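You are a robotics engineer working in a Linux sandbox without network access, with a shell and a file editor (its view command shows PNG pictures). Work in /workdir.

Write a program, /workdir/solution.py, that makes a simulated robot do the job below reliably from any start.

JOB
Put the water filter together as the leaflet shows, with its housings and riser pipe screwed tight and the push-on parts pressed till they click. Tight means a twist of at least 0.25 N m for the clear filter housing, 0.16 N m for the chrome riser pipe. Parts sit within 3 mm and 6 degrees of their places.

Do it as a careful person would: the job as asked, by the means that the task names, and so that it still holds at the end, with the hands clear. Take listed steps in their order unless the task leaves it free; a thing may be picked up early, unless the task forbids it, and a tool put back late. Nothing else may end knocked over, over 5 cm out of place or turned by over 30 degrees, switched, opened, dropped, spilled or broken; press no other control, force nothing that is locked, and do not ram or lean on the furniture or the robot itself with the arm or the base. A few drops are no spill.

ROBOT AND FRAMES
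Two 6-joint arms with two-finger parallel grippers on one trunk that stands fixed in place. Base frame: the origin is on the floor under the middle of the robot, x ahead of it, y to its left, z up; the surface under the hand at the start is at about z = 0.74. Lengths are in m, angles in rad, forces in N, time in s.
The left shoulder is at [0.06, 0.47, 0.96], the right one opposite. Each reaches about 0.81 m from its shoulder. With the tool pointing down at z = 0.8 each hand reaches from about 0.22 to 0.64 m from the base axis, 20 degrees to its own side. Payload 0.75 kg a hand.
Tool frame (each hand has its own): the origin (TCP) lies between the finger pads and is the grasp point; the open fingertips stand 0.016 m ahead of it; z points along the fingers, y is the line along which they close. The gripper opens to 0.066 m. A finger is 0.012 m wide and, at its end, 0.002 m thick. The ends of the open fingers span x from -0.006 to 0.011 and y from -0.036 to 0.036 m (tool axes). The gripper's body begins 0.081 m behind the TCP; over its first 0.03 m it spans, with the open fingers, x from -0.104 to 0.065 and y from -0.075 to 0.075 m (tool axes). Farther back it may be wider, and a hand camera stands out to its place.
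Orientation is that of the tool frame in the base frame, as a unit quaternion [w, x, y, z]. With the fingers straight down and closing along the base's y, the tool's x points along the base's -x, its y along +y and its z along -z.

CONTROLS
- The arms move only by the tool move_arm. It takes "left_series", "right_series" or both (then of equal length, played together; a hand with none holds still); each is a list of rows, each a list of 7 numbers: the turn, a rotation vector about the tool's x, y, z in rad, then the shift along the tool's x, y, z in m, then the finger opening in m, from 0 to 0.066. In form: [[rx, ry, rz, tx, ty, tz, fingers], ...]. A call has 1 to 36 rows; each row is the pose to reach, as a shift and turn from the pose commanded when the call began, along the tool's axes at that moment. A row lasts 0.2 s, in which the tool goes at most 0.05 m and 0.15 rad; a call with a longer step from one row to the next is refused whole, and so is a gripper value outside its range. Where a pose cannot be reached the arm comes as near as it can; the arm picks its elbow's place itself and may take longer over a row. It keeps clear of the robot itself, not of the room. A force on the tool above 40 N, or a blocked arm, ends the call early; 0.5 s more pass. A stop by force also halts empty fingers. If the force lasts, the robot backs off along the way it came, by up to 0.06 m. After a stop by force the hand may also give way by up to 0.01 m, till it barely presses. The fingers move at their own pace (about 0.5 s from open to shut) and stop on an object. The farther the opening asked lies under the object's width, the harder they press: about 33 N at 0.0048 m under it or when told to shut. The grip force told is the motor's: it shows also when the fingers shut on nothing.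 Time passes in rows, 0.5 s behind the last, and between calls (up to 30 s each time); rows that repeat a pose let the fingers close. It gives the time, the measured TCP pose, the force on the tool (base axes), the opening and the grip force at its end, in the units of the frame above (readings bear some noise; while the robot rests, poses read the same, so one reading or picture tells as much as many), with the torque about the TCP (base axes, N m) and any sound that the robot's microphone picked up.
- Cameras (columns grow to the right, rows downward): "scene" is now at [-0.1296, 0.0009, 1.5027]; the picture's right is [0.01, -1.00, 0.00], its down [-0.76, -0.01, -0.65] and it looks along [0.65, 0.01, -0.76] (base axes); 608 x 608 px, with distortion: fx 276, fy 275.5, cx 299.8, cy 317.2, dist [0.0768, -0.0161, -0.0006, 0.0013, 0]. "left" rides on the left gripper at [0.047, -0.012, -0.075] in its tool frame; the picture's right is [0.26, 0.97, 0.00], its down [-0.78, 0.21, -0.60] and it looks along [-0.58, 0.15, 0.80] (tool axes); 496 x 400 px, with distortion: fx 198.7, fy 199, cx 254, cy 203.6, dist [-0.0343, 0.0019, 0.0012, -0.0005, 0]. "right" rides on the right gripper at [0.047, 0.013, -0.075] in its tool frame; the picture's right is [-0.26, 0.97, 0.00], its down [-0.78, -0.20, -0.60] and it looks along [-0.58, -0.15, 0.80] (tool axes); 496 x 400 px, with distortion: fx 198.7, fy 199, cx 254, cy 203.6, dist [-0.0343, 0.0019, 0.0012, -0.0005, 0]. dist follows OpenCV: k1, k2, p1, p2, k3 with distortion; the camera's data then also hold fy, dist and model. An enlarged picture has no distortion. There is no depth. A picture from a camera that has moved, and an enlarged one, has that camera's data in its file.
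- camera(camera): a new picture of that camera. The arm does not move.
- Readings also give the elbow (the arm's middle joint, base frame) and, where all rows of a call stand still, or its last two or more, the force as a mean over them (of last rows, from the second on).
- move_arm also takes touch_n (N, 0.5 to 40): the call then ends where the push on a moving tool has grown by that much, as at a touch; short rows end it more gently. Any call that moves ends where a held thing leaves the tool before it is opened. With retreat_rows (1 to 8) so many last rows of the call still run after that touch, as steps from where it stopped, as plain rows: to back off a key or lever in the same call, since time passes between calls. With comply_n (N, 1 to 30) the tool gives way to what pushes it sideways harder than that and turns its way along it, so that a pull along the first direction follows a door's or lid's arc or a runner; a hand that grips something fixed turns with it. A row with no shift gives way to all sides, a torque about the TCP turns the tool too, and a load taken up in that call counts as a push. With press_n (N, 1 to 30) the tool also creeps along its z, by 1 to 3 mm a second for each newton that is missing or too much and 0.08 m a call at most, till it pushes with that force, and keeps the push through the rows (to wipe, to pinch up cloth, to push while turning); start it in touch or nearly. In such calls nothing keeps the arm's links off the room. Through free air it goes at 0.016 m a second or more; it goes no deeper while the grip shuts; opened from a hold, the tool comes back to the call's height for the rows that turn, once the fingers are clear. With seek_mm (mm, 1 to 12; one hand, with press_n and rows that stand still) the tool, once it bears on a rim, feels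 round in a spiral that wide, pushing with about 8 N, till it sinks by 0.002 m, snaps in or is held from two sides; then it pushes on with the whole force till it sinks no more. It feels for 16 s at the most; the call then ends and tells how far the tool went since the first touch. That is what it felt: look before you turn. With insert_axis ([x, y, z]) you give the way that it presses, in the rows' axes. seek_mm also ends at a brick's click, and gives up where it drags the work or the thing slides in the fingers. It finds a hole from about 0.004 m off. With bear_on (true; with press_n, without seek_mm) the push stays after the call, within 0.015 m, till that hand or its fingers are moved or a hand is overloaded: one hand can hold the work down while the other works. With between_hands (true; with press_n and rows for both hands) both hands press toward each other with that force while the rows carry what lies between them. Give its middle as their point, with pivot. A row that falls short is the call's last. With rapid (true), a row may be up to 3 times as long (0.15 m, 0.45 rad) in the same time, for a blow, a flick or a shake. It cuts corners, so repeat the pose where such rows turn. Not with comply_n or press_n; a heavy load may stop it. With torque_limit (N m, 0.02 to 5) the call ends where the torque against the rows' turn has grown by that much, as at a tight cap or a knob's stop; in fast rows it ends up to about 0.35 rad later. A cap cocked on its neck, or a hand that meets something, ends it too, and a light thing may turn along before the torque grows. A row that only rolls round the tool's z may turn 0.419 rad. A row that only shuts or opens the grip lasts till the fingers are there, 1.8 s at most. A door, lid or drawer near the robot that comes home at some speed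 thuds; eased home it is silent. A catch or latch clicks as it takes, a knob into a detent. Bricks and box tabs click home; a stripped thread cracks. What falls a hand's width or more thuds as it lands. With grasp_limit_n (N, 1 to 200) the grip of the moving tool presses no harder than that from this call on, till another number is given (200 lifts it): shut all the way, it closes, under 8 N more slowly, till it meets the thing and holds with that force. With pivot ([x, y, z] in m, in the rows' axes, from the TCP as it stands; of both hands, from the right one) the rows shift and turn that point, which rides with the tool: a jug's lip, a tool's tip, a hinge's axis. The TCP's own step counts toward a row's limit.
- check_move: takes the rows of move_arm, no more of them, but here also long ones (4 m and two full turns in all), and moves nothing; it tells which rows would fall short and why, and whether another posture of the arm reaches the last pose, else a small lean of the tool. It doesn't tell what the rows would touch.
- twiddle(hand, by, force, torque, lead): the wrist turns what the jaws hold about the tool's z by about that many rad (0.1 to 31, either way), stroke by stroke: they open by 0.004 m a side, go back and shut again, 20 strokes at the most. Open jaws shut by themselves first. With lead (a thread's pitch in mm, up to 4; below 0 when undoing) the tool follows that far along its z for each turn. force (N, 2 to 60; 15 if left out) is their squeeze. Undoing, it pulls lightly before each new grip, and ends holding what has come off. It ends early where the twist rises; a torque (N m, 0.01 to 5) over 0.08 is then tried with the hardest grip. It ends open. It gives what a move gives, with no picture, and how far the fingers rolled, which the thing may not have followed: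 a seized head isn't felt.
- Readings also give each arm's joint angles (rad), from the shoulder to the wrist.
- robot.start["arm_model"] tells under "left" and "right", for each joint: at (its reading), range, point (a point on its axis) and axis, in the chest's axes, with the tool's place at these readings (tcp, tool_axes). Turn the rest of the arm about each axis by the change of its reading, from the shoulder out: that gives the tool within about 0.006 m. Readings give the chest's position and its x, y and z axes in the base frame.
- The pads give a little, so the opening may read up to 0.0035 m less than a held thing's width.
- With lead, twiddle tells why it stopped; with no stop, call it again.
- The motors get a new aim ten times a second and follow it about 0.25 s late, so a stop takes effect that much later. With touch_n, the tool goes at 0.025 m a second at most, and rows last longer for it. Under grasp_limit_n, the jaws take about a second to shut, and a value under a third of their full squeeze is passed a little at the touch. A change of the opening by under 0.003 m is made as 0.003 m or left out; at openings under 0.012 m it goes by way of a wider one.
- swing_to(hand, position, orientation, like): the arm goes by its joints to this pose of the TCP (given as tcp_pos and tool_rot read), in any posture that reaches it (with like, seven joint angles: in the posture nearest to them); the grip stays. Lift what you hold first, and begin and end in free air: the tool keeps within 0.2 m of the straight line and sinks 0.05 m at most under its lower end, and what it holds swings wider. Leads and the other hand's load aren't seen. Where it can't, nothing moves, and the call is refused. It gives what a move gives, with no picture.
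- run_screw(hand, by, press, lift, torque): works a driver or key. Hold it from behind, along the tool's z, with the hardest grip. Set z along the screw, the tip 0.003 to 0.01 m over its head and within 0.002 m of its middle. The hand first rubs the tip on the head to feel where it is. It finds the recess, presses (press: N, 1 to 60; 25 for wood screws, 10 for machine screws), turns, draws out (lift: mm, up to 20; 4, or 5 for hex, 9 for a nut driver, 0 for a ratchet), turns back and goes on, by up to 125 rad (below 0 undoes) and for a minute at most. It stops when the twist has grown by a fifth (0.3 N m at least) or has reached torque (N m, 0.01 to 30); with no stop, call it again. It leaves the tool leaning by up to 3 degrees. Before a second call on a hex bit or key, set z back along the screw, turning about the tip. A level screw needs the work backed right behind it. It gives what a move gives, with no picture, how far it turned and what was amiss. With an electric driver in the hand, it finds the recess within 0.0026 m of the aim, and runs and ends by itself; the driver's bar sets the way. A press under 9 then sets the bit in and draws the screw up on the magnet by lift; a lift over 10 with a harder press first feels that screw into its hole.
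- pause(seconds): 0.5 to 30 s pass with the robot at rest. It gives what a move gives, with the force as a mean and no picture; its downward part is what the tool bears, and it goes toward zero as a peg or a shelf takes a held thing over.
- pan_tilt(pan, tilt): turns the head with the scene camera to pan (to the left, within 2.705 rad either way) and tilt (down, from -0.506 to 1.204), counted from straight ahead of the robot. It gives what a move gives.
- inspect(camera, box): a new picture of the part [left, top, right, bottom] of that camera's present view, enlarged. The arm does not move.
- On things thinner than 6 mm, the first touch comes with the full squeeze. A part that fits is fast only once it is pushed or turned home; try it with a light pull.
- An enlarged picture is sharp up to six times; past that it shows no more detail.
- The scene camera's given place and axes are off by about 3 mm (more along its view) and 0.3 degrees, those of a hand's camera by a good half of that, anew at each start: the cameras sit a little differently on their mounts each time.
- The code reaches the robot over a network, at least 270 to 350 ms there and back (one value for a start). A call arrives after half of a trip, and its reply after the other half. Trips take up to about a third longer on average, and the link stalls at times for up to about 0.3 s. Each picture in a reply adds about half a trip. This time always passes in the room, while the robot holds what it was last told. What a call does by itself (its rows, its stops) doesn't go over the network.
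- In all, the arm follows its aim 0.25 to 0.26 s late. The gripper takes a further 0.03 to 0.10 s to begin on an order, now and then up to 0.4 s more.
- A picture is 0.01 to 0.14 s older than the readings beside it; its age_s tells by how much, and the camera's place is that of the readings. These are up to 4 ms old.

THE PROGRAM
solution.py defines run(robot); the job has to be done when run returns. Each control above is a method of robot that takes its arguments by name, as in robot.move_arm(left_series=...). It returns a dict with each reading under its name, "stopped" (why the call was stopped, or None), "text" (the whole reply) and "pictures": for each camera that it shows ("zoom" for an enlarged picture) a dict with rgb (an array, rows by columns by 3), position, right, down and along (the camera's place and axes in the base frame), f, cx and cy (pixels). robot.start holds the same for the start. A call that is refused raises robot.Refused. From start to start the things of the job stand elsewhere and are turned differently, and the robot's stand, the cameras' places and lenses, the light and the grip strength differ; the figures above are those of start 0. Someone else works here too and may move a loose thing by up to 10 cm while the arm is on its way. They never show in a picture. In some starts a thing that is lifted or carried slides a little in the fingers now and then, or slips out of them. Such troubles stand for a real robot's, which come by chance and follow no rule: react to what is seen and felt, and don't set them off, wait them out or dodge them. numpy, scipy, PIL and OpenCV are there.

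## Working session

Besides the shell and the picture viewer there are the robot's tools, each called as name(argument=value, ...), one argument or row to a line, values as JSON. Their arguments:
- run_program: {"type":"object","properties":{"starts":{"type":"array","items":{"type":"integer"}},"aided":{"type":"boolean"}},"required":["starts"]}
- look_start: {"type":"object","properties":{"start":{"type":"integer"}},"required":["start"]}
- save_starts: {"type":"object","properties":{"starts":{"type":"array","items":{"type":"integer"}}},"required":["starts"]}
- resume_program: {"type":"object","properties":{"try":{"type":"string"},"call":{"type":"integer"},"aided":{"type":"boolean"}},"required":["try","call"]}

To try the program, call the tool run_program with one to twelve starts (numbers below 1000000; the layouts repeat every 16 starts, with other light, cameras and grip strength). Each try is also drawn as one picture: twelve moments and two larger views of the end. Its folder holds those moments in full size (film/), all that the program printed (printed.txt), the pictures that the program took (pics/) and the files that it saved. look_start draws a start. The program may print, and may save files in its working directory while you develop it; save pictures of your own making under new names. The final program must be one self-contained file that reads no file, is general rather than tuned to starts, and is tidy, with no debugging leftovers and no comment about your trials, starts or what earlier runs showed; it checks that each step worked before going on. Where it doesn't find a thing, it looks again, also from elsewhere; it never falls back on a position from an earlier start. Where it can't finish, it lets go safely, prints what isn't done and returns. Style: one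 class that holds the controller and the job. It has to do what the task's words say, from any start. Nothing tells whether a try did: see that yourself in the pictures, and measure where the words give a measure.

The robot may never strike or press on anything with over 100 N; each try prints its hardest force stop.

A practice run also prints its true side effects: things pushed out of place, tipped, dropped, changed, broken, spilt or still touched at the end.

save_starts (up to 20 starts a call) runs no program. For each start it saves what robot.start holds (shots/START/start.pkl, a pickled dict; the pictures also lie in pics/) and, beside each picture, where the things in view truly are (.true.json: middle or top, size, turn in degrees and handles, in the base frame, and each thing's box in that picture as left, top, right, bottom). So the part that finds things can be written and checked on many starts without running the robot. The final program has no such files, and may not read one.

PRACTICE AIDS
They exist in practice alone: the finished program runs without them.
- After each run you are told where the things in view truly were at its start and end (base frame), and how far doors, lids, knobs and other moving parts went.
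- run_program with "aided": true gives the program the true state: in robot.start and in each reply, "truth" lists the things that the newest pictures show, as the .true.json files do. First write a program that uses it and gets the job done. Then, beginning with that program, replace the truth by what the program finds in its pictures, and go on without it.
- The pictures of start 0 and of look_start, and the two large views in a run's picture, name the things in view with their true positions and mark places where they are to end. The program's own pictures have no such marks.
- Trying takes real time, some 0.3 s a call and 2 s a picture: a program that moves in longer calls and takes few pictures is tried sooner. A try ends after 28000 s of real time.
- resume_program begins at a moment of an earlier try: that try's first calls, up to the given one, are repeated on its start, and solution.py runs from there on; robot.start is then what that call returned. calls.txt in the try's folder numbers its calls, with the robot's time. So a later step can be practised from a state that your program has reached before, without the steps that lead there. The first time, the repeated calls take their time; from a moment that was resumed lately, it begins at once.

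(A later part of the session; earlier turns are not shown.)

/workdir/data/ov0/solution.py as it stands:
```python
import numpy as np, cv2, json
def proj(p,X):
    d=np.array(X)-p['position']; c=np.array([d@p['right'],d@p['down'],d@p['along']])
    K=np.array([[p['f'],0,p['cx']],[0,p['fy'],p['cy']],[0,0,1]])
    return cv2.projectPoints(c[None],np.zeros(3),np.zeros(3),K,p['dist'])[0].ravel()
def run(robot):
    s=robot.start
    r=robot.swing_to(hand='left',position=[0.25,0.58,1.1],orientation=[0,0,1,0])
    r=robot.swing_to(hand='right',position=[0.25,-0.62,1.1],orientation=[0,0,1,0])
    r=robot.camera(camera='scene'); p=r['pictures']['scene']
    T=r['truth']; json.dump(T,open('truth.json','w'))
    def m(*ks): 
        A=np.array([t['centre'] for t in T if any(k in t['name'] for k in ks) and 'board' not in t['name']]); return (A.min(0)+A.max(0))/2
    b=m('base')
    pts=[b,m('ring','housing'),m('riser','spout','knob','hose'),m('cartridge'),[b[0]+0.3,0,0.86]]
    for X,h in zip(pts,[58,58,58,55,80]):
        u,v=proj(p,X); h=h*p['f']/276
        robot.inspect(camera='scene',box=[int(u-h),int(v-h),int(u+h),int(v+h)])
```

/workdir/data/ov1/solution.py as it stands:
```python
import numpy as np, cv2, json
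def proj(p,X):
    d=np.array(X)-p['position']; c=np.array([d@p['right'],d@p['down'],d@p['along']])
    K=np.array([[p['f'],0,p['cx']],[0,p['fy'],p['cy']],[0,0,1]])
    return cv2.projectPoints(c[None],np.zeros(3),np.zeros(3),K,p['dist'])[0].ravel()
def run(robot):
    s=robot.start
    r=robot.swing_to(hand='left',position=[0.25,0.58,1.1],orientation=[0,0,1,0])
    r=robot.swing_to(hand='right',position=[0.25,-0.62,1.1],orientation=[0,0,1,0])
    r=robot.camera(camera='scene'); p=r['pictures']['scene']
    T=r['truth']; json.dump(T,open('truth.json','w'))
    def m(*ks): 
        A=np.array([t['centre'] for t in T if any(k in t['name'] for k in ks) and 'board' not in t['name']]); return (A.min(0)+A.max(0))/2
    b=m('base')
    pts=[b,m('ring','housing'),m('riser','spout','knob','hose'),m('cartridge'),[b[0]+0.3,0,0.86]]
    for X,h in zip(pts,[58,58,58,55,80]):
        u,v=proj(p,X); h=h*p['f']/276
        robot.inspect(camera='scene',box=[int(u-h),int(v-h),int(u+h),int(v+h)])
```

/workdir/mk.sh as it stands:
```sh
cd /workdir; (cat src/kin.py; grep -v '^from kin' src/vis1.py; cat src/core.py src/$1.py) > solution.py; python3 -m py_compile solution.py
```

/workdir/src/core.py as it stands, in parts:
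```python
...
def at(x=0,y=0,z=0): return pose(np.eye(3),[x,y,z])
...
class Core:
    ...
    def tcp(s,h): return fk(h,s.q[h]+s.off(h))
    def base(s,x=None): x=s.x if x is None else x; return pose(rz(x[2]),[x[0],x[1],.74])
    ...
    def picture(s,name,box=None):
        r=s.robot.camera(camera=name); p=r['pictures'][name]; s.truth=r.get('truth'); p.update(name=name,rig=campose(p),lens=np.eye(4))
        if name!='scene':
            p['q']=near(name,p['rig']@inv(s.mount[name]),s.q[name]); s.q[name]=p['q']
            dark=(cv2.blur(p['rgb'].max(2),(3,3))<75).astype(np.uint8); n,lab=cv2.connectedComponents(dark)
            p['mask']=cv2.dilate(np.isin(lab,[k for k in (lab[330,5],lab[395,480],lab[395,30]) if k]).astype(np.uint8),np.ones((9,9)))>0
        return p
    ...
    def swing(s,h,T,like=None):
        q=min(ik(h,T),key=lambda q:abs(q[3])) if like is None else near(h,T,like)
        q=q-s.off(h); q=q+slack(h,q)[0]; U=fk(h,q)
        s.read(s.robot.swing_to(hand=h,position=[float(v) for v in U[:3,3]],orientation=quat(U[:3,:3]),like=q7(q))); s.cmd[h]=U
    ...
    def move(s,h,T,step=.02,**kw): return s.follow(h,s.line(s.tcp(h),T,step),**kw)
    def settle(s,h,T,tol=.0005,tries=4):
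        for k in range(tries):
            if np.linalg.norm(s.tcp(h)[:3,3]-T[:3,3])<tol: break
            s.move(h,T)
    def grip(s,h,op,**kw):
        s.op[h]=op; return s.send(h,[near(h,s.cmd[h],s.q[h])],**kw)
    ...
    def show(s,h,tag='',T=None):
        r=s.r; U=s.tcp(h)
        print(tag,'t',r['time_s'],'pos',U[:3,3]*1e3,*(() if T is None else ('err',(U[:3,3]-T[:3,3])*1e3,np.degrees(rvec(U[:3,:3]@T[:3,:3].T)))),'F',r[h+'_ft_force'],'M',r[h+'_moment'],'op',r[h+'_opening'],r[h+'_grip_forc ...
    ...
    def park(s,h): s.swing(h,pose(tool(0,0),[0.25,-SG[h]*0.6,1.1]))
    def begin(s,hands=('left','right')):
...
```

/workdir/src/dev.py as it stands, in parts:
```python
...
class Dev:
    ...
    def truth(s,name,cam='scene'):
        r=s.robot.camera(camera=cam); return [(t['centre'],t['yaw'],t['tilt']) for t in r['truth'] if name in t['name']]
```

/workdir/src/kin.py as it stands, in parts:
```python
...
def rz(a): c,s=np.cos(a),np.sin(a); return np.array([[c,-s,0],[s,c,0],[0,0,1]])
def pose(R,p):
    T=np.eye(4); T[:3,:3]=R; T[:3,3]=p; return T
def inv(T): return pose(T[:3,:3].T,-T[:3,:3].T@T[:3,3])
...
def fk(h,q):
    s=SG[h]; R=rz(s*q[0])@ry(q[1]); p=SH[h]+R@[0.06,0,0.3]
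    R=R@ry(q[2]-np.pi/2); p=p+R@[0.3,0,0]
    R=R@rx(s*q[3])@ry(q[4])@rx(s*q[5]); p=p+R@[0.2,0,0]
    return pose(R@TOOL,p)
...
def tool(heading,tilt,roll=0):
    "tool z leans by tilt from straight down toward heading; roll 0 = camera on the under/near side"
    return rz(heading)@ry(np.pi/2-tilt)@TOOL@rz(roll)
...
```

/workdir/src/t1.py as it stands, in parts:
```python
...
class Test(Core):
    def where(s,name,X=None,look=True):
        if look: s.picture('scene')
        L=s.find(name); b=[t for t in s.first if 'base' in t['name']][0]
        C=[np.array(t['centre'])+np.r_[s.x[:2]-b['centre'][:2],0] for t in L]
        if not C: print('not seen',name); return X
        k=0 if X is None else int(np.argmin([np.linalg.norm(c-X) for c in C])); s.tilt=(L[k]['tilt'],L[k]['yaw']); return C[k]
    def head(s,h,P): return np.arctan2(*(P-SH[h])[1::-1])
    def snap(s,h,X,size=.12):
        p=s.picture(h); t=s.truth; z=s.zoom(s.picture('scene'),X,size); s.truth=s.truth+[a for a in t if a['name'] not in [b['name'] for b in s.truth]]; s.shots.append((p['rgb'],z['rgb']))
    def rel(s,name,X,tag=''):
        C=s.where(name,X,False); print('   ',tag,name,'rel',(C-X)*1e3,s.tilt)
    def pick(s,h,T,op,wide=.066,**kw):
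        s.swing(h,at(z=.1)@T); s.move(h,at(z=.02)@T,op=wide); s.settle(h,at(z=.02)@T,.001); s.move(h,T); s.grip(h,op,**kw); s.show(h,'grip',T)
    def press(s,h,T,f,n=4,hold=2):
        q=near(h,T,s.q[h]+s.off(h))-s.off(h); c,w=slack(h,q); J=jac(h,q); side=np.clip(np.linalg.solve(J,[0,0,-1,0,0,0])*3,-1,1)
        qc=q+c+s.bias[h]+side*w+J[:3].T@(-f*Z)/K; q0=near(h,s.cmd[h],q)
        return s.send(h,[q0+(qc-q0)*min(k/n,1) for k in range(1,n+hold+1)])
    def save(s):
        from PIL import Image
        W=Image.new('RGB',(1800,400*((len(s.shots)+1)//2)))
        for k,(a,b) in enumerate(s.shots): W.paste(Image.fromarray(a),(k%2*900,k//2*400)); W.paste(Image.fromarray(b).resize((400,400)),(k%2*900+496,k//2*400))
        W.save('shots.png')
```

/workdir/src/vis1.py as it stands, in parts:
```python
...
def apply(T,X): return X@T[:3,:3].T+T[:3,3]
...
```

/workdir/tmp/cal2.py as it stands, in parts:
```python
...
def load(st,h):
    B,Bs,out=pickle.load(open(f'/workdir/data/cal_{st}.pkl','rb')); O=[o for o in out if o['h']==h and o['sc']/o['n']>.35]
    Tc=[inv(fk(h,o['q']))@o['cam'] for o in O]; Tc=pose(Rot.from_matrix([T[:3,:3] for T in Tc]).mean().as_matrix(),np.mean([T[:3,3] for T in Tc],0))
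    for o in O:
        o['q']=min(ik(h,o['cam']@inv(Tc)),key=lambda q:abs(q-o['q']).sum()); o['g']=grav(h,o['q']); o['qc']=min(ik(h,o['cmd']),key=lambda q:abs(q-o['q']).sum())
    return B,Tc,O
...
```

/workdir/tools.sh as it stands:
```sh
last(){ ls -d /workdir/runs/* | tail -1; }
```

```bash
cd /workdir; cat src/exp11b.py; . tools.sh; cat $(last)/printed.txt | cut -c1-260 | tail -50; cat $(last)/calls.txt | tail -20
```

```text
def run(robot):
    s=Test(robot); s.shots=[]; s.begin(); h='left'
    try:
        S=apply(s.base(),np.array([-.078,0,0]))
        X=s.where('ring',np.array([.29,.27,.757])); R=tool(s.head(h,X),.35); T=pose(R,X+R[:,1]*.0245-R@[.008,0,.016]-.003*Z)
        s.pick(h,T,0,.02); G=inv(T)@at(*X); s.move(h,at(z=.05)@T); s.snap(h,X+.05*Z); s.rel('ring',(s.tcp(h)@G)[:3,3],'held')
        D=rz(s.head(h,S)-s.head(h,X)); U=pose(D,S+.048*Z)@inv(G)
        s.swing(h,at(z=.06)@U); s.move(h,at(z=.012)@U); s.settle(h,at(z=.012)@U); s.snap(h,S+.05*Z); s.rel('ring',S,'hover'); s.move(h,U); s.show(h,'down',U)
        s.grip(h,.012); s.show(h,'open',U); s.move(h,at(z=.05)@U); s.snap(h,S+.05*Z); s.rel('ring',S,'placed')
        # second ring by its diameter, light grip
        S2=apply(s.base(),np.array([0.,0,0])); X=s.where('ring',np.array([.29,.345,.757])); R=tool(s.head(h,X),.35); T=pose(R,X-R@[.004,0,.012])
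        s.pick(h,T,0,grasp_limit_n=4); G=inv(T)@at(*X); s.move(h,at(z=.05)@T); s.show(h,'up'); s.snap(h,X+.05*Z); s.rel('ring',(s.tcp(h)@G)[:3,3],'held')
        D=rz(s.head(h,S2)-s.head(h,X)); U=pose(D,S2+.037*Z)@inv(G)
        s.swing(h,at(z=.06)@U); s.move(h,at(z=.02)@U); s.settle(h,at(z=.02)@U); s.snap(h,S2+.05*Z); s.rel('ring',S2,'hover'); s.move(h,U,step=.004); s.show(h,'down',U); s.snap(h,S2+.05*Z); s.rel('ring',S2,'down')
        s.grip(h,.066,grasp_limit_n=200); s.move(h,at(z=.05)@U); s.park(h); s.where('ring'); s.rel('ring',S2,'placed')
        h='right'; X=s.where('white sed'); R=tool(s.head(h,X),.7); T=pose(R,X+.022*Z)
        s.pick(h,T,0); G=inv(s.tcp(h))@at(*(X-.04*Z)); s.move(h,at(z=.08)@T); s.snap(h,X+.08*Z); s.rel('white sed',(s.tcp(h)@G)[:3,3]+.04*Z,'held')
        U=pose(rz(s.head(h,S)-s.head(h,X)),S+.03*Z)@inv(G); s.move(h,at(z=.07)@U); s.move(h,at(z=.028)@U); s.settle(h,at(z=.028)@U); s.snap(h,S+.06*Z); s.rel('white sed',S+.07*Z,'hover')
        s.move(h,U,step=.004,learn=False); s.show(h,'down',U); s.snap(h,S+.06*Z); s.rel('white sed',S+.07*Z,'down')
        for f in (5,10,15,20,25): s.press(h,U,f); s.show(h,'f%d'%f,U); s.picture(h); s.rel('white sed',S+.07*Z)
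        s.press(h,s.tcp(h),0); s.grip(h,.066); s.move(h,at(z=.08)@U); s.snap(h,S+.06*Z); s.rel('white sed',S+.07*Z,'end'); s.park(h)
    finally: s.save()
sight scene 0.60 266 chi 1.2 e [ 2.9 -2.2  0.2  4.1  2.7 -6.4] base [368.2  26.1] -111.95
sight left 0.63 259 chi 1.0 e [ 9.9 13.8 -5.8 -0.1 -1.8 -1.1] base [367.   25.7] -111.87
sight left 0.59 200 chi 2.4 e [-11.9   5.5   1.1  -0.   -1.8  -0.2] base [367.7  26.7] -111.94
sight left 0.62 239 chi 0.5 e [ 3.3  1.6  1.3 -0.5  0.3  0.3] base [368.4  26.8] -111.98
sight left 0.57 279 chi 1.2 e [ 6.2  2.   4.  -1.4  1.5  1.3] base [368.3  27. ] -111.98
left cal [ -2.2   0.6  -0.1   5.5  13.  -18.4  -0.3  -1.4  -0.1  -0.    0.7  -1. ] sd [4.7 3.8 4.7 3.6 2.2 5.7 1.9 2.4 2.7 0.6 0.6 1.3]
sight right 0.61 211 chi 0.7 e [-7.4  2.6 12.9  2.4 -0.6 -0.8] base [367.5  26.5] -112.04
sight right 0.62 288 chi 2.3 e [-3.1  0.9  5.3  0.   0.4 -0.7] base [367.8  27. ] -112.04
sight right 0.60 197 chi 1.2 e [-0.5  1.9 -4.2  0.  -0.4  0.4] base [368.1  27.6] -112.02
sight right 0.64 313 chi 11.0 e [ 7.3  1.7 -6.8 -1.6 -0.2 -1.1] base [368.7  27.9] -111.95
right cal [ -0.1   2.   -6.4 -16.2  42.1  -0.2  -2.    3.1   2.2   0.7   0.6   2.6] sd [2.5 3.1 4.  3.7 2.1 5.4 1.6 2.6 2.8 0.6 0.5 1. ]
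grip t 48.2 pos [307.2 282.7 771.1] err [-1.3 -0.1 -0.7] [ 0.6 -0.1 -0.3] F [-5.4, 2.9, 12.1] M [0.03, -0.01, 0.06] op 0.0041 33.2 
    held ring rel [ 1.5 -1.4 -0.7] (2, 96.0)
    hover ring rel [ 1.8 -3.3 60. ] (2, 90.0)
down t 62.0 pos [416.6 115.4 802.9] err [-0.7  0.2  0.2] [-0.1  0.2 -0.1] F [1.5, -1.0, 3.4] M [0.18, 0.18, -0.04] op 0.0041 32.9 
open t 63.2 pos [416.6 115.7 802.4] err [-0.7  0.5 -0.4] [-0.2  0.2 -0. ] F [0.5, -0.8, 3.0] M [0.13, 0.17, -0.02] op 0.0118 0.1 
    placed ring rel [-0.2  0.7 32. ] (0, 91.0)
grip t 78.2 pos [293.8 345.6 772.2] err [0.4 0.6 2.6] [-0.3 -0.3 -0. ] F [-1.0, 1.0, 1.0] M [-0.1, -0.12, -0.07] op 0.0255 4.7 stops so far: 1, the hardest at 40 N
up t 79.6 pos [295.3 343.8 822. ] F [-0.1, 0.5, -7.2] M [-0.07, -0.17, -0.06] op 0.0255 4.9 stops so far: 1, the hardest at 40 N
    held ring rel [ 3.  -2.4 -3.1] (1, 96.0)
    hover ring rel [ 2. -3. 54.] (1, 68.0)
down t 90.7 pos [369.7  26.8 796.6] err [ 1.2 -1.4  6.9] [-0.5 -0.1  0.5] F [-3.8, 5.7, 13.1] M [0.32, 0.22, 0.04] op 0.0507 12.8 stops so far: 1, the hardest at 40 N
    down ring rel [ 3. -3. 41.] (19, 68.0)
    placed ring rel [ 0.  0. 32.] (0, 70.0)
grip t 106.5 pos [ 482.1 -205.7  809.7] err [ 0.4 -1.5 -0.3] [-0.  -0.2 -0. ] F [1.1, -0.3, 4.1] M [-0.19, 0.2, 0.07] op 0.0278 32.7 stops so far: 1, the hardest at 40 N
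    held white sed rel [ 0.8  0.4 -0. ] (1, 95.0)
    hover white sed rel [-0.2 -1.3 26. ] (1, 123.0)
down t 120.2 pos [399.7  99.  832.7] err [ 0.8 -0.   1. ] [-0.1 -0.  -0.1] F [0.5, 0.4, 3.8] M [-0.21, 0.17, 0.01] op 0.0278 33.3 stops so far: 1, the hardest at 40 N
    down white sed rel [-0.2 -1.3  1. ] (1, 123.0)
f5 t 123.7 pos [399.7  99.3 831.8] err [0.8 0.2 0.1] [ 0.1 -0.   0.3] F [0.3, 0.8, 9.1] M [-0.39, 0.05, 0.03] op 0.0278 33.5 stops so far: 1, the hardest at 40 N
     white sed rel [-0.2 -0.3  0. ] (1, 123.0)
f10 t 126.2 pos [399.2  99.9 831.6] err [ 0.3  0.9 -0.1] [ 0.1 -0.2  0.1] F [-1.1, 1.2, 13.7] M [-0.38, -0.04, 0.05] op 0.0278 32.6 stops so far: 1, the hardest at 40 N
     white sed rel [-0.2 -0.3  0. ] (0, 123.0)
f15 t 128.7 pos [398.9 100.  831.3] err [ 0.   1.  -0.4] [ 0.1 -0.1  0. ] F [-1.4, -4.8, 17.5] M [0.1, -0.06, 0.0] op 0.0278 33.1 stops so far: 1, the hardest at 40 N
     white sed rel [-0.2 -0.3  0. ] (0, 123.0)
f20 t 131.2 pos [398.9 100.1 831.1] err [ 0.   1.  -0.6] [0.2 0.  0.1] F [0.0, -0.2, 24.7] M [-0.35, 0.29, -0.03] op 0.0278 32.7 stops so far: 1, the hardest at 40 N
     white sed rel [-0.2 -0.3  0. ] (0, 123.0)
f25 t 133.8 pos [398.9 100.  830.6] err [-0.   1.  -1.1] [0.1 0.  0.1] F [-2.0, -3.0, 26.5] M [-0.15, 0.17, -0.08] op 0.0278 33.2 stops so far: 1, the hardest at 40 N
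     white sed rel [-0.2 -0.3  0. ] (0, 123.0)
    end white sed rel [-0.2  0.7  0. ] (0, 124.0)
89 120.5 s camera
90 121.0 s camera
91 121.5 s inspect
92 123.7 s move_arm
93 124.0 s camera
94 126.2 s move_arm
95 126.5 s camera
96 128.7 s move_arm
97 129.0 s camera
98 131.2 s move_arm
99 131.6 s camera
100 133.8 s move_arm
101 134.1 s camera
102 136.2 s move_arm
103 137.5 s move_arm
104 139.3 s move_arm
105 139.6 s camera
106 140.1 s camera
107 140.6 s inspect
108 143.6 s swing_to
```

```bash
cd /workdir; python3 -c "
import json
t=json.load(open('data/ov6/truth.json'))
for a in t: print(a)
"; ls data/ov6/pics; ls start0 start0/pics
```

```text
{'name': 'white filter base', 'centre': [0.372, 0.029, 0.764], 'size': [0.316, 0.09, 0.048], 'yaw': -112.0, 'tilt': 0, 'foot_top_z': [0.74, 0.788]}
{'name': 'red seal ring', 'centre': [0.299, 0.423, 0.757], 'size': [0.053, 0.053, 0.004], 'yaw': 88.0, 'tilt': 0, 'foot_top_z': [0.755, 0.759]}
{'name': 'white sediment cartridge', 'centre': [0.485, -0.203, 0.788], 'size': [0.03, 0.03, 0.08], 'yaw': 96.0, 'tilt': 0, 'foot_top_z': [0.748, 0.828]}
{'name': 'red seal ring', 'centre': [0.297, 0.345, 0.757], 'size': [0.053, 0.053, 0.004], 'yaw': 88.0, 'tilt': 0, 'foot_top_z': [0.755, 0.759]}
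{'name': 'black carbon cartridge', 'centre': [0.583, -0.177, 0.78], 'size': [0.03, 0.03, 0.08], 'yaw': 4.0, 'tilt': 0, 'foot_top_z': [0.74, 0.82]}
{'name': 'red seal ring', 'centre': [0.294, 0.267, 0.757], 'size': [0.053, 0.053, 0.004], 'yaw': 88.0, 'tilt': 0, 'foot_top_z': [0.755, 0.759]}
{'name': 'green mineral cartridge', 'centre': [0.508, -0.128, 0.78], 'size': [0.03, 0.03, 0.08], 'yaw': -63.0, 'tilt': 0, 'foot_top_z': [0.74, 0.82]}
{'name': 'clear filter housing', 'centre': [0.429, 0.419, 0.793], 'size': [0.054, 0.054, 0.091], 'yaw': 88.0, 'tilt': 0, 'foot_top_z': [0.748, 0.839]}
{'name': 'clear filter housing', 'centre': [0.427, 0.341, 0.793], 'size': [0.054, 0.054, 0.091], 'yaw': 88.0, 'tilt': 0, 'foot_top_z': [0.748, 0.839]}
{'name': 'clear filter housing', 'centre': [0.424, 0.263, 0.793], 'size': [0.054, 0.054, 0.091], 'yaw': 88.0, 'tilt': 0, 'foot_top_z': [0.748, 0.839]}
{'name': 'chrome riser pipe', 'centre': [0.328, -0.297, 0.759], 'size': [0.028, 0.028, 0.088], 'yaw': 53.0, 'tilt': 96, 'foot_top_z': [0.741, 0.778]}
{'name': 'chrome swivel spout', 'centre': [0.383, -0.248, 0.757], 'size': [0.024, 0.072, 0.037], 'yaw': -38.0, 'tilt': 90, 'foot_top_z': [0.74, 0.773]}
{'name': 'blue tap knob', 'centre': [0.375, -0.395, 0.756], 'size': [0.026, 0.026, 0.016], 'yaw': 9.0, 'tilt': 0, 'foot_top_z': [0.748, 0.764]}
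{'name': 'orange hose connector', 'centre': [0.399, -0.307, 0.757], 'size': [0.018, 0.018, 0.043], 'yaw': 154.0, 'tilt': 90, 'foot_top_z': [0.748, 0.766]}
{'name': 'green housing board', 'centre': [0.367, 0.343, 0.747], 'size': [0.24, 0.3, 0.015], 'yaw': -92.0, 'tilt': 0, 'foot_top_z': [0.74, 0.755]}
000_left.json
000_left.png
000_right.json
000_right.png
000_scene.json
000_scene.png
004_scene.json
004_scene.png
005_zoom.json
005_zoom.png
006_zoom.json
006_zoom.png
007_zoom.json
007_zoom.png
008_zoom.json
008_zoom.png
009_zoom.json
009_zoom.png
start0:
pics

start0/pics:
000_left.json
000_left.png
000_right.json
000_right.png
000_scene.json
000_scene.png
```

View /workdir/data/ov6/pics/004_scene.png

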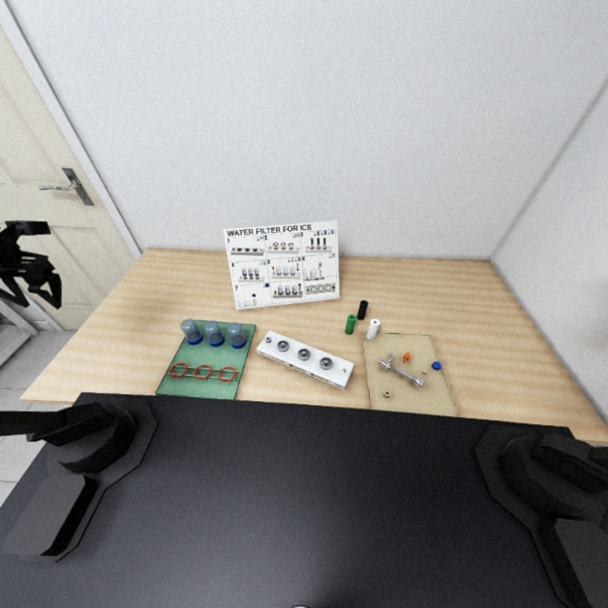

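```bash
cd /workdir; python3 -c "
from PIL import Image
ims=[Image.open('data/ov6/pics/%03d_zoom.png'%k) for k in range(5,10)]
print([i.size for i in ims])
W=Image.new('RGB',(1824,1216))
for k,i in enumerate(ims): W.paste(i,(k%3*608,k//3*608))
W.save('tmp/v.png')
"
```

```text
[(608, 608), (608, 608), (608, 608), (608, 608), (608, 608)]
```

View /workdir/tmp/v.png

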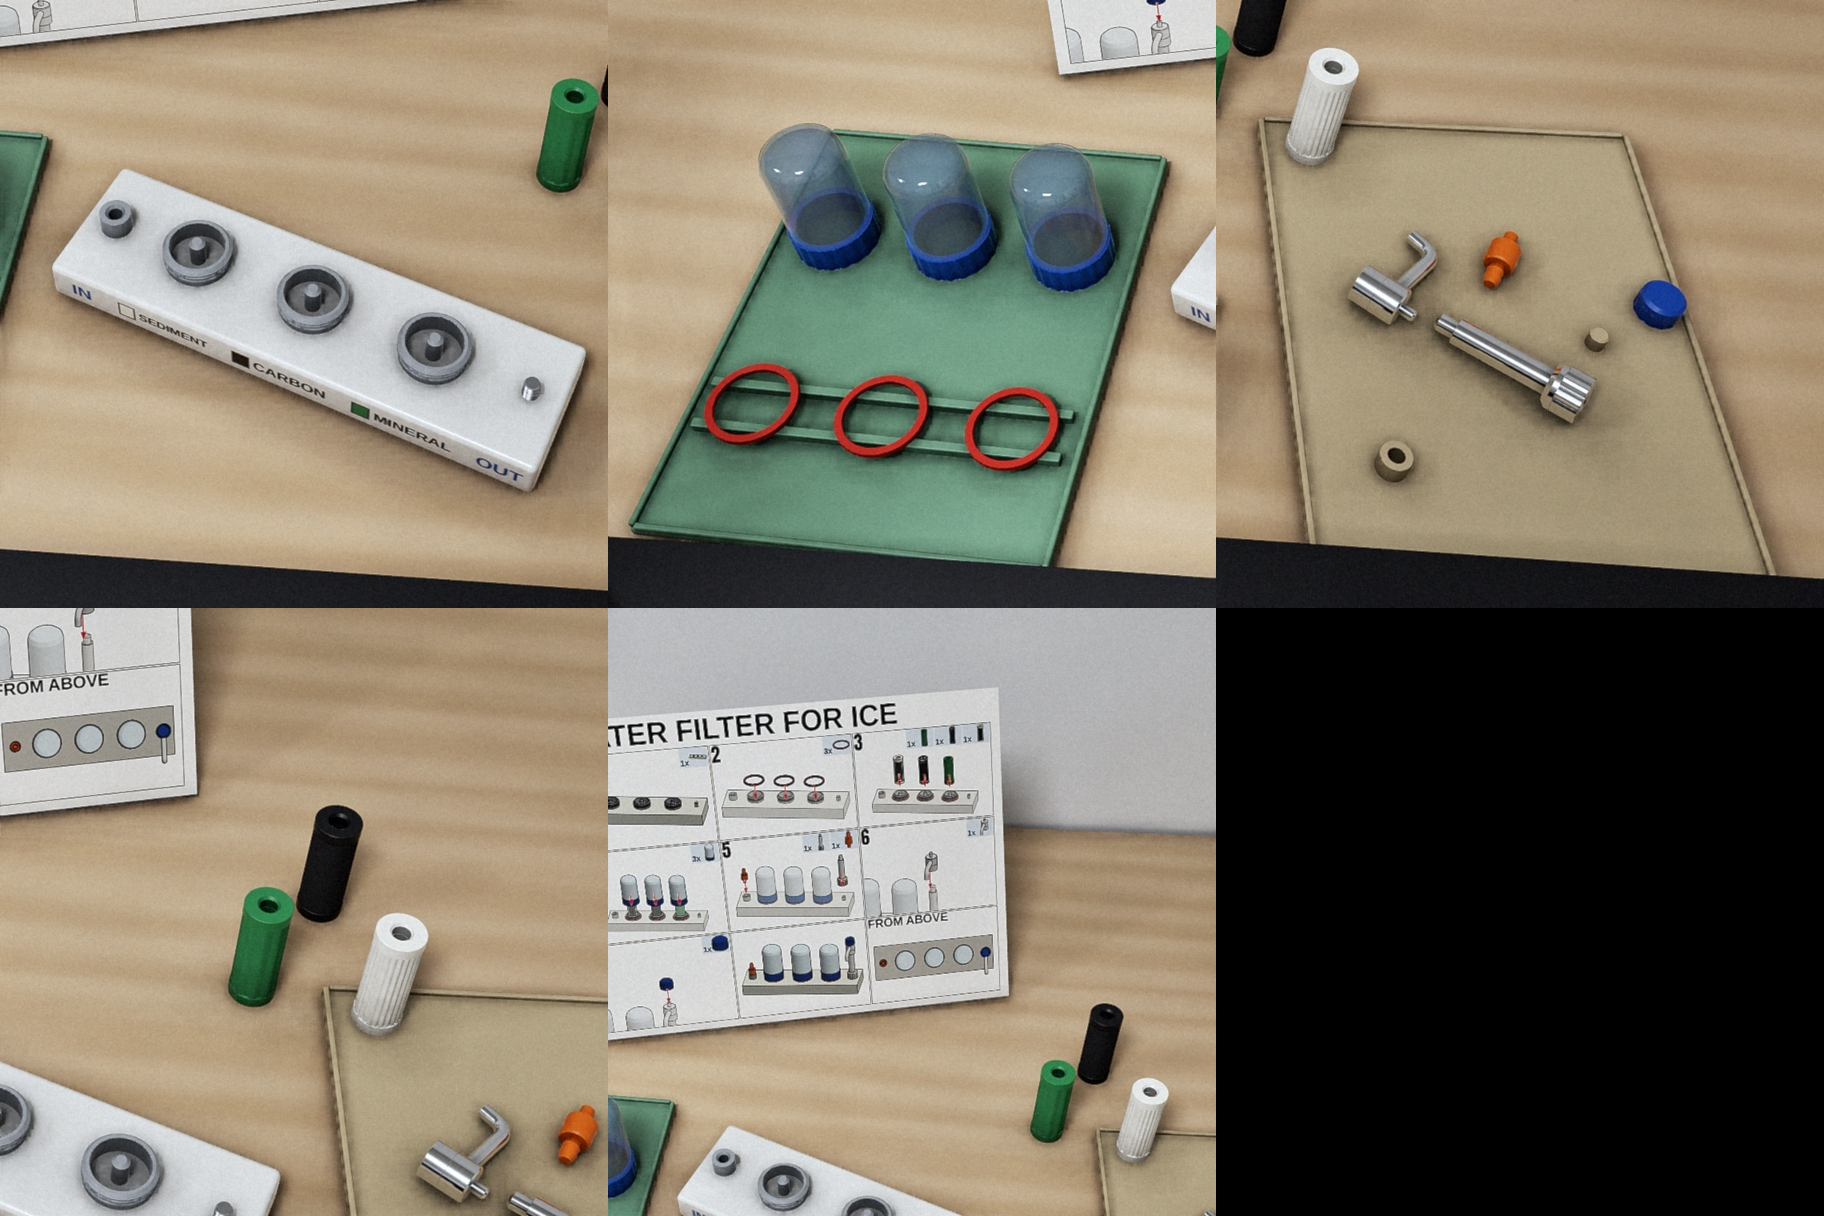

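```bash
cd /workdir; cat >> src/t1.py <<'EOF'
    def read(s,r):
        if not hasattr(s,'keys'): s.keys=set(r); print(sorted(r)); print(r['text'])
        if set(r)-s.keys: print('NEW',{k:r[k] for k in set(r)-s.keys})
        if r['stopped']: print('STOP',r['stopped'])
        return Core.read(s,r)
    def ring(s,X,S,h='left'):
        X=s.where('ring',X); R=tool(s.head(h,X),.35); T=pose(R,X+R[:,1]*.0245-R@[.008,0,.016]-.002*Z)
        s.pick(h,T,0,.02); G=inv(T)@at(*X); s.move(h,at(z=.05)@T)
        D=rz(s.head(h,S)-s.head(h,X)); U=pose(D,S+.048*Z)@inv(G)
        s.swing(h,at(z=.12)@U); s.move(h,at(z=.012)@U); s.settle(h,at(z=.012)@U,.001); s.move(h,U); s.grip(h,.012); s.move(h,at(z=.12)@U)
    def cart(s,name,S,h='right'):
        X=s.where(name); R=tool(s.head(h,X),.6); T=pose(R,X+.025*Z)
        s.pick(h,T,0,.05); G=inv(s.tcp(h))@at(*(X-.04*Z)); s.move(h,at(z=.13)@T)
        U=pose(rz(s.head(h,S)-s.head(h,X)),S+.03*Z)@inv(G); s.move(h,at(z=.12)@U); s.move(h,at(z=.028)@U); s.settle(h,at(z=.028)@U)
        s.move(h,U,step=.004,learn=False); s.show(h,'down',U); s.press(h,U,20); s.show(h,'f20',U); s.press(h,s.tcp(h),0)
        s.move(h,at(z=.008)@U,learn=False); s.show(h,'pull',U); s.picture(h); s.rel(name,S+.07*Z,'pulled'); s.press(h,U,20); s.show(h,'f20',U); s.press(h,s.tcp(h),0)
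        s.grip(h,.05); s.move(h,at(z=.1)@U)
EOF
cat > src/exp12b.py <<'EOF'
def run(robot):
    s=Test(robot); s.shots=[]; s.begin(); h='left'
    try:
        S=[apply(s.base(),np.array([k*.078,0,0])) for k in (-1,0,1)]
        for k,y in enumerate((.27,.345)): s.ring(np.array([.29,y,.757]),S[k])
        s.park('left'); s.cart('white sed',S[0]); s.park('right')
        X=s.where('housing',np.array([.424,.263,.793])); R=tool(s.head(h,X),0); T=pose(R,X+.025*Z)
        s.pick(h,T,0); G=inv(s.tcp(h))@at(*X[:2],.748); s.move(h,at(z=.14)@T); s.snap(h,X+.14*Z,.15)
        U=pose(rz(s.head(h,S[0])-s.head(h,X)),S[0]+.03*Z)@inv(G); s.move(h,at(z=.1)@U); s.settle(h,at(z=.1)@U,.001); s.move(h,at(z=.022)@U); s.settle(h,at(z=.022)@U); s.snap(h,S[0]+.06*Z,.15); s.rel('clear',S[0]+.0755*Z,'hover')
        for z in (.016,.012,.008,.004): s.move(h,at(z=z)@U,step=.004,learn=False); s.show(h,'down',U); s.picture(h); s.rel('clear',S[0]+.0755*Z)
        s.snap(h,S[0]+.06*Z,.15)
        for k in range(8):
            s.read(robot.twiddle(hand=h,by=3.0,force=15,torque=.4,lead=3)); s.show(h,'tw',U); s.picture(h); s.rel('clear',S[0]+.0755*Z)
            if 'twist' in s.r['text'] and k>3: break
        s.cmd[h]=fk(h,s.q[h]); s.snap(h,S[0]+.06*Z,.15)
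        s.grip(h,.06); s.move(h,at(z=.08)@s.tcp(h)); s.park(h); s.snap(h,S[0]+.06*Z,.15); s.rel('clear',S[0]+.0755*Z,'end')
    finally: s.save()
EOF
cat src/t1.py src/exp12b.py > src/exp12.py; bash mk.sh exp12
```

```text
(no output)
```

run_program(
  starts=[6],
  aided=true,
)

```text
start 6: the program ran to its end; ended at 507 s after 128 calls; force stops 0; side effects: none; picture: runs/017_start6/film.png
truly, at the start (base frame, m): white filter base middle [0.372, 0.029, 0.764], turned -112.0 degrees; red seal ring middle [0.299, 0.423, 0.757], turned 88.0 degrees; white sediment cartridge middle [0.485, -0.203, 0.788], turned 96.0 degrees; red seal ring middle [0.297, 0.345, 0.757], turned 88.0 degrees; black carbon cartridge middle [0.583, -0.177, 0.78], turned 4.0 degrees; red seal ring middle [0.294, 0.267, 0.757], turned 88.0 degrees; green mineral cartridge middle [0.508, -0.128, 0.78], turned -63.0 degrees; clear filter housing middle [0.429, 0.419, 0.793], turned 88.0 degrees; clear filter housing middle [0.427, 0.341, 0.793], turned 88.0 degrees; clear filter housing middle [0.424, 0.263, 0.793], turned 88.0 degrees; chrome riser pipe middle [0.328, -0.297, 0.759], turned 53.0 degrees; chrome swivel spout middle [0.383, -0.248, 0.757], turned -38.0 degrees; blue tap knob middle [0.375, -0.395, 0.756], turned 9.0 degrees; orange hose connector middle [0.399, -0.307, 0.757], turned 154.0 degrees; beige cartridge board middle [0.359, -0.293, 0.751], turned -89.0 degrees; green housing board middle [0.367, 0.343, 0.747], turned -92.0 degrees
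truly, at the end (base frame, m): white filter base middle [0.372, 0.029, 0.764], turned -112.0 degrees; red seal ring middle [0.3, 0.423, 0.757], turned 88.0 degrees; white sediment cartridge middle [0.401, 0.102, 0.81], turned 125.0 degrees; red seal ring middle [0.297, 0.345, 0.757], turned 88.0 degrees; black carbon cartridge middle [0.583, -0.177, 0.78], turned 4.0 degrees; red seal ring middle [0.401, 0.102, 0.772], turned 82.0 degrees; green mineral cartridge middle [0.508, -0.128, 0.78], turned -63.0 degrees; clear filter housing middle [0.43, 0.419, 0.793], turned 89.0 degrees; clear filter housing middle [0.428, 0.341, 0.793], turned 88.0 degrees; clear filter housing middle [0.401, 0.101, 0.821], turned -157.0 degrees; chrome riser pipe middle [0.328, -0.297, 0.759], turned 90.0 degrees; chrome swivel spout middle [0.383, -0.248, 0.757], turned -38.0 degrees; blue tap knob middle [0.375, -0.395, 0.756], turned 9.0 degrees; orange hose connector middle [0.397, -0.31, 0.757], turned -119.0 degrees
4 -177.8] F [0.3, -0.3, 0.1] M [-0.43, 0.38, 0.07] op 0.0496 12.9 fingers rolled: 1.798 | strokes: 5 | stopped: the arm has no room for the strokes
     clear rel [-0.2 -0.3 10.5] (0, 167.0)
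NEW {'strokes': 3, 'left_mean force': [1.37, -1.76, 2.83], 'fingers rolled': 3.002, 'right_mean force': [0.29, -0.12, -0.2]}
tw t 255.8 pos [398.3  98.3 850.1] err [ 0.3 -2.7 11.1] [  1.8   0.2 -42.8] F [-0.2, -0.5, 2.5] M [0.02, 0.11, 0.04] op 0.0659 0.0 fingers rolled: 3.002 | strokes: 3
     clear rel [-0.2 -0.3  9.5] (0, -2.0)
NEW {'strokes': 5, 'fingers rolled': 1.972}
STOP the arm has no room for the strokes
tw t 285.0 pos [396.2 102.7 847.1] err [-1.8  1.7  8.1] [   0.8    4.5 -178.6] F [4.0, -3.6, 1.3] M [0.02, 0.35, 0.09] op 0.0507 12.9 fingers rolled: 1.972 | strokes: 5 | stopped: the arm has no room for the strokes
     clear rel [-0.2 -0.3  8.5] (0, -113.0)
NEW {'strokes': 3, 'fingers rolled': 0.052}
STOP the arm has no room for the strokes
tw t 310.1 pos [395.5 103.2 847.8] err [-2.5  2.2  8.9] [   2.3    6.2 -179.7] F [6.5, -5.3, 3.3] M [0.0, 0.4, 0.08] op 0.0507 13.1 fingers rolled: 0.052 | strokes: 3 | stopped: the arm has no room for the strokes
     clear rel [-0.2 -0.3  8.5] (0, -113.0)
NEW {'strokes': 4, 'left_mean force': [-1.65, 1.96, 1.33], 'fingers rolled': 1.972, 'right_mean force': [-0.09, 0.1, 0.16]}
tw t 373.8 pos [398.2 100.3 838.2] err [ 0.3 -0.6 -0.7] [   3.9    4.2 -151.7] F [-1.9, 2.6, 0.9] M [-0.13, -0.05, -0.03] op 0.0659 0.1 fingers rolled: 1.972 | strokes: 4
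     clear rel [-0.2 -0.3  7.5] (0, 139.0)
NEW {'strokes': 6, 'left_mean force': [0.32, -0.21, 0.46], 'fingers rolled': 3.002, 'right_mean force': [-0.06, -0.06, -0.06]}
tw t 429.6 pos [398.1 100.5 838.2] err [ 0.1 -0.4 -0.8] [   4.     3.  -130.2] F [0.2, 0.4, -0.3] M [0.06, 0.19, 0.04] op 0.0651 0.2 fingers rolled: 3.002 | strokes: 6
     clear rel [-0.2 -0.3  6.5] (0, -30.0)
NEW {'strokes': 5, 'left_mean force': [2.65, -3.79, 0.75], 'fingers rolled': 2.234, 'right_mean force': [0.07, -0.01, -0.05]}
tw t 497.8 pos [398.3 102.7 824.5] err [  0.3   1.7 -14.5] [   4.3    5.  -153.3] F [3.0, -3.5, 0.3] M [0.14, 0.21, 0.07] op 0.0659 0.1 fingers rolled: 2.234 | strokes: 5
     clear rel [-0.2 -0.3  5.5] (0, -157.0)
NEW {'left_mean force': [2.7, -3.15, -0.01], 'right_mean force': [0.13, -0.15, 0.1], "left joints allow a turn about the tool's z of": [0.349, -5.585]}
NEW {"left joints allow a turn about the tool's z of": [0.349, -5.585]}
    end clear rel [-0.2 -0.3  5.5] (0, -157.0)
```

```bash
cd /workdir; . tools.sh; grep -v '^sight' $(last)/printed.txt | grep -v '^NEW' | cut -c1-420 | head -90 | tail -62; head -c 1500 $(last)/printed.txt | head -3
```

```text
['chest axes', 'chest position', 'head pan, tilt', 'left_elbow', 'left_ft_force', 'left_grip_force', 'left_joint angles', 'left_moment', 'left_opening', 'left_tcp_pos', 'left_tool_rot', 'pictures', 'right_elbow', 'right_ft_force', 'right_grip_force', 'right_joint angles', 'right_moment', 'right_opening', 'right_tcp_pos', 'right_tool_rot', 'stopped', 'text', 'time_s', 'truth']
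time_s: 2.5
left_tcp_pos: [0.2577, 0.604, 1.0995]
left_tool_rot: [0.01, 0.001, 1.0, 0.007]
left_ft_force: [5.9, 3.5, 3.1]
left_moment: [0.09, -0.21, 0.0]
left_opening: 0.0659
left_grip_force: 0.1
left_joint angles: [-0.595, -0.403, 0.0, 1.84, 0.0, 1.682, -0.599]
left_elbow: [0.008, 0.4351, 1.2591]
right_tcp_pos: [0.3382, -0.0999, 1.0414]
right_tool_rot: [-0.004, -0.002, 1.0, -0.006]
right_ft_force: [3.7, 4.7, 2.2]
right_moment: [-0.18, 0.16, 0.04]
right_opening: 0.0659
right_grip_force: 0.0
right_joint angles: [0.925, 0.382, 0.0, 1.107, 0.0, 1.669, 0.922]
right_elbow: [0.1598, -0.3369, 1.2159]
chest position: [-0.0002, -0.0003, 0.9598]
chest axes: [[1.0, 0.0, 0.0], [0.0, 1.0, 0.0], [0.0, 0.0, 1.0]]
head pan, tilt: [0.07, 0.831]
left cal [ -2.6   0.4   0.7   5.1  12.7 -18.4  -0.3  -1.4  -0.1  -0.    0.7  -1.2] sd [4.7 3.8 4.7 3.6 2.2 5.6 1.9 2.4 2.7 0.6 0.6 1.3]
right cal [  0.3   2.4  -7.  -16.6  42.3   0.3  -2.1   2.9   2.    0.9   0.4   2.6] sd [2.5 3.1 4.  3.7 2.1 5.4 1.6 2.6 2.8 0.6 0.5 1. ]
grip t 48.6 pos [309.6 283.  773. ] err [ 1.3 -0.2  0.3] [ 0.3 -0.3  0.1] F [-2.0, 2.3, 3.4] M [0.1, 0.22, -0.13] op 0.0037 33.3 
grip t 69.1 pos [304.8 367.7 780.3] err [-2.2  2.9  7.5] [0.9 0.9 0.4] F [-0.6, 1.4, 1.2] M [0.03, -0.1, 0.06] op 0.0 25.8 
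grip t 94.9 pos [ 481.6 -204.5  812.7] err [ 0.  -0.7 -0.3] [ 0.2 -0.2  0.1] F [1.1, 0.3, 6.3] M [-0.19, 0.26, 0.06] op 0.0278 33.1 
down t 110.3 pos [398.4  99.8 835.2] err [ 0.4 -0.1  0.5] [ 0.2 -0.2  0.2] F [-0.9, -1.5, 5.0] M [-0.28, 0.15, 0.0] op 0.0278 33.1 
f20 t 112.3 pos [399.4 100.1 834.4] err [ 1.3  0.2 -0.3] [ 0.2 -0.  -0.1] F [-5.8, -10.8, 23.1] M [0.21, -0.1, -0.05] op 0.0278 33.2 
pull t 115.5 pos [399.1  99.6 840.8] err [ 1.  -0.3  6. ] [-0.1  0.1  0.2] F [2.6, 3.4, -6.8] M [0.32, -0.1, -0.01] op 0.0278 33.1 
    pulled white sed rel [-0.2 -0.3  6. ] (0, 124.0)
f20 t 118.0 pos [399.1 100.1 834.2] err [ 1.   0.2 -0.5] [ 0.2 -0.   0.2] F [-3.2, -3.4, 22.9] M [-0.09, 0.09, 0.01] op 0.0278 33.2 
grip t 133.8 pos [422.7 263.6 817. ] err [ 0.1  0.5 -1. ] [-0.1  0.1  0.4] F [2.7, -1.3, 5.6] M [0.09, 0.24, -0.07] op 0.0496 32.6 
    hover clear rel [ 0.8 -0.3 21.5] (0, 71.0)
down t 148.4 pos [398.1 101.8 853.1] err [ 0.1  0.9 14.2] [-0.1  0.   0.3] F [-2.7, 4.0, 2.3] M [-0.06, -0.23, 0.02] op 0.0496 32.8 
     clear rel [-0.2 -0.3 12.5] (0, 72.0)
down t 150.1 pos [398.1 101.7 853.1] err [ 0.1  0.8 14.1] [-0.   0.   0.2] F [-8.0, 8.9, 5.4] M [-0.08, 0.17, 0.07] op 0.0496 32.2 
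     clear rel [-0.2 -0.3 12.5] (0, 72.0)
down t 151.8 pos [398.2 101.6 852.9] err [ 0.3  0.6 14. ] [-0.2 -0.4  0.1] F [-0.2, 0.3, 15.8] M [0.08, 0.48, 0.06] op 0.0496 32.3 
     clear rel [-0.2 -0.3 12.5] (0, 72.0)
down t 153.7 pos [398.2 101.7 852.8] err [ 0.2  0.8 13.8] [-0.3 -0.5 -0.1] F [-11.4, 12.8, 16.3] M [-0.06, -0.24, -0.06] op 0.0496 32.6 
     clear rel [-0.2 -0.3 12.5] (0, 72.0)
tw t 190.8 pos [399.2  98.  845.7] err [ 1.2 -2.9  6.8] [  0.1   0.6 -51.5] F [-1.2, 0.2, 1.6] M [0.0, 0.06, 0.04] op 0.0659 0.1 fingers rolled: 3.002 | strokes: 3
     clear rel [-0.2 -0.3 11.5] (0, -94.0)
STOP the arm has no room for the strokes
tw t 220.5 pos [397.9 101.  844. ] err [-0.   0.   5.1] [  -0.2    2.4 -177.8] F [0.3, -0.3, 0.1] M [-0.43, 0.38, 0.07] op 0.0496 12.9 fingers rolled: 1.798 | strokes: 5 | stopped: the arm has no room for the strokes
     clear rel [-0.2 -0.3 10.5] (0, 167.0)
tw t 255.8 pos [398.3  98.3 850.1] err [ 0.3 -2.7 11.1] [  1.8   0.2 -42.8] F [-0.2, -0.5, 2.5] M [0.02, 0.11, 0.04] op 0.0659 0.0 fingers rolled: 3.002 | strokes: 3
     clear rel [-0.2 -0.3  9.5] (0, -2.0)
STOP the arm has no room for the strokes
tw t 285.0 pos [396.2 102.7 847.1] err [-1.8  1.7  8.1] [   0.8    4.5 -178.6] F [4.0, -3.6, 1.3] M [0.02, 0.35, 0.09] op 0.0507 12.9 fingers rolled: 1.972 | strokes: 5 | stopped: the arm has no room for the strokes
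     clear rel [-0.2 -0.3  8.5] (0, -113.0)
STOP the arm has no room for the strokes
tw t 310.1 pos [395.5 103.2 847.8] err [-2.5  2.2  8.9] [   2.3    6.2 -179.7] F [6.5, -5.3, 3.3] M [0.0, 0.4, 0.08] op 0.0507 13.1 fingers rolled: 0.052 | strokes: 3 | stopped: the arm has no room for the strokes
     clear rel [-0.2 -0.3  8.5] (0, -113.0)
tw t 373.8 pos [398.2 100.3 838.2] err [ 0.3 -0.6 -0.7] [   3.9    4.2 -151.7] F [-1.9, 2.6, 0.9] M [-0.13, -0.05, -0.03] op 0.0659 0.1 fingers rolled: 1.972 | strokes: 4
     clear rel [-0.2 -0.3  7.5] (0, 139.0)
tw t 429.6 pos [398.1 100.5 838.2] err [ 0.1 -0.4 -0.8] [   4.     3.  -130.2] F [0.2, 0.4, -0.3] M [0.06, 0.19, 0.04] op 0.0651 0.2 fingers rolled: 3.002 | strokes: 6
     clear rel [-0.2 -0.3  6.5] (0, -30.0)
tw t 497.8 pos [398.3 102.7 824.5] err [  0.3   1.7 -14.5] [   4.3    5.  -153.3] F [3.0, -3.5, 0.3] M [0.14, 0.21, 0.07] op 0.0659 0.1 fingers rolled: 2.234 | strokes: 5
     clear rel [-0.2 -0.3  5.5] (0, -157.0)
    end clear rel [-0.2 -0.3  5.5] (0, -157.0)
['chest axes', 'chest position', 'head pan, tilt', 'left_elbow', 'left_ft_force', 'left_grip_force', 'left_joint angles', 'left_moment', 'left_opening', 'left_tcp_pos', 'left_tool_rot', 'pictures', 'right_elbow', 'right_ft_force', 'right_grip_force', 'right_joint angles', 'right_moment', 'right_opening', 'right_tcp_pos', 'right_tool_rot', 'stopped', 'text', 'time_s', 'truth']
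time_s: 2.5
left_tcp_pos: [0.2577, 0.604, 1.0995]
```

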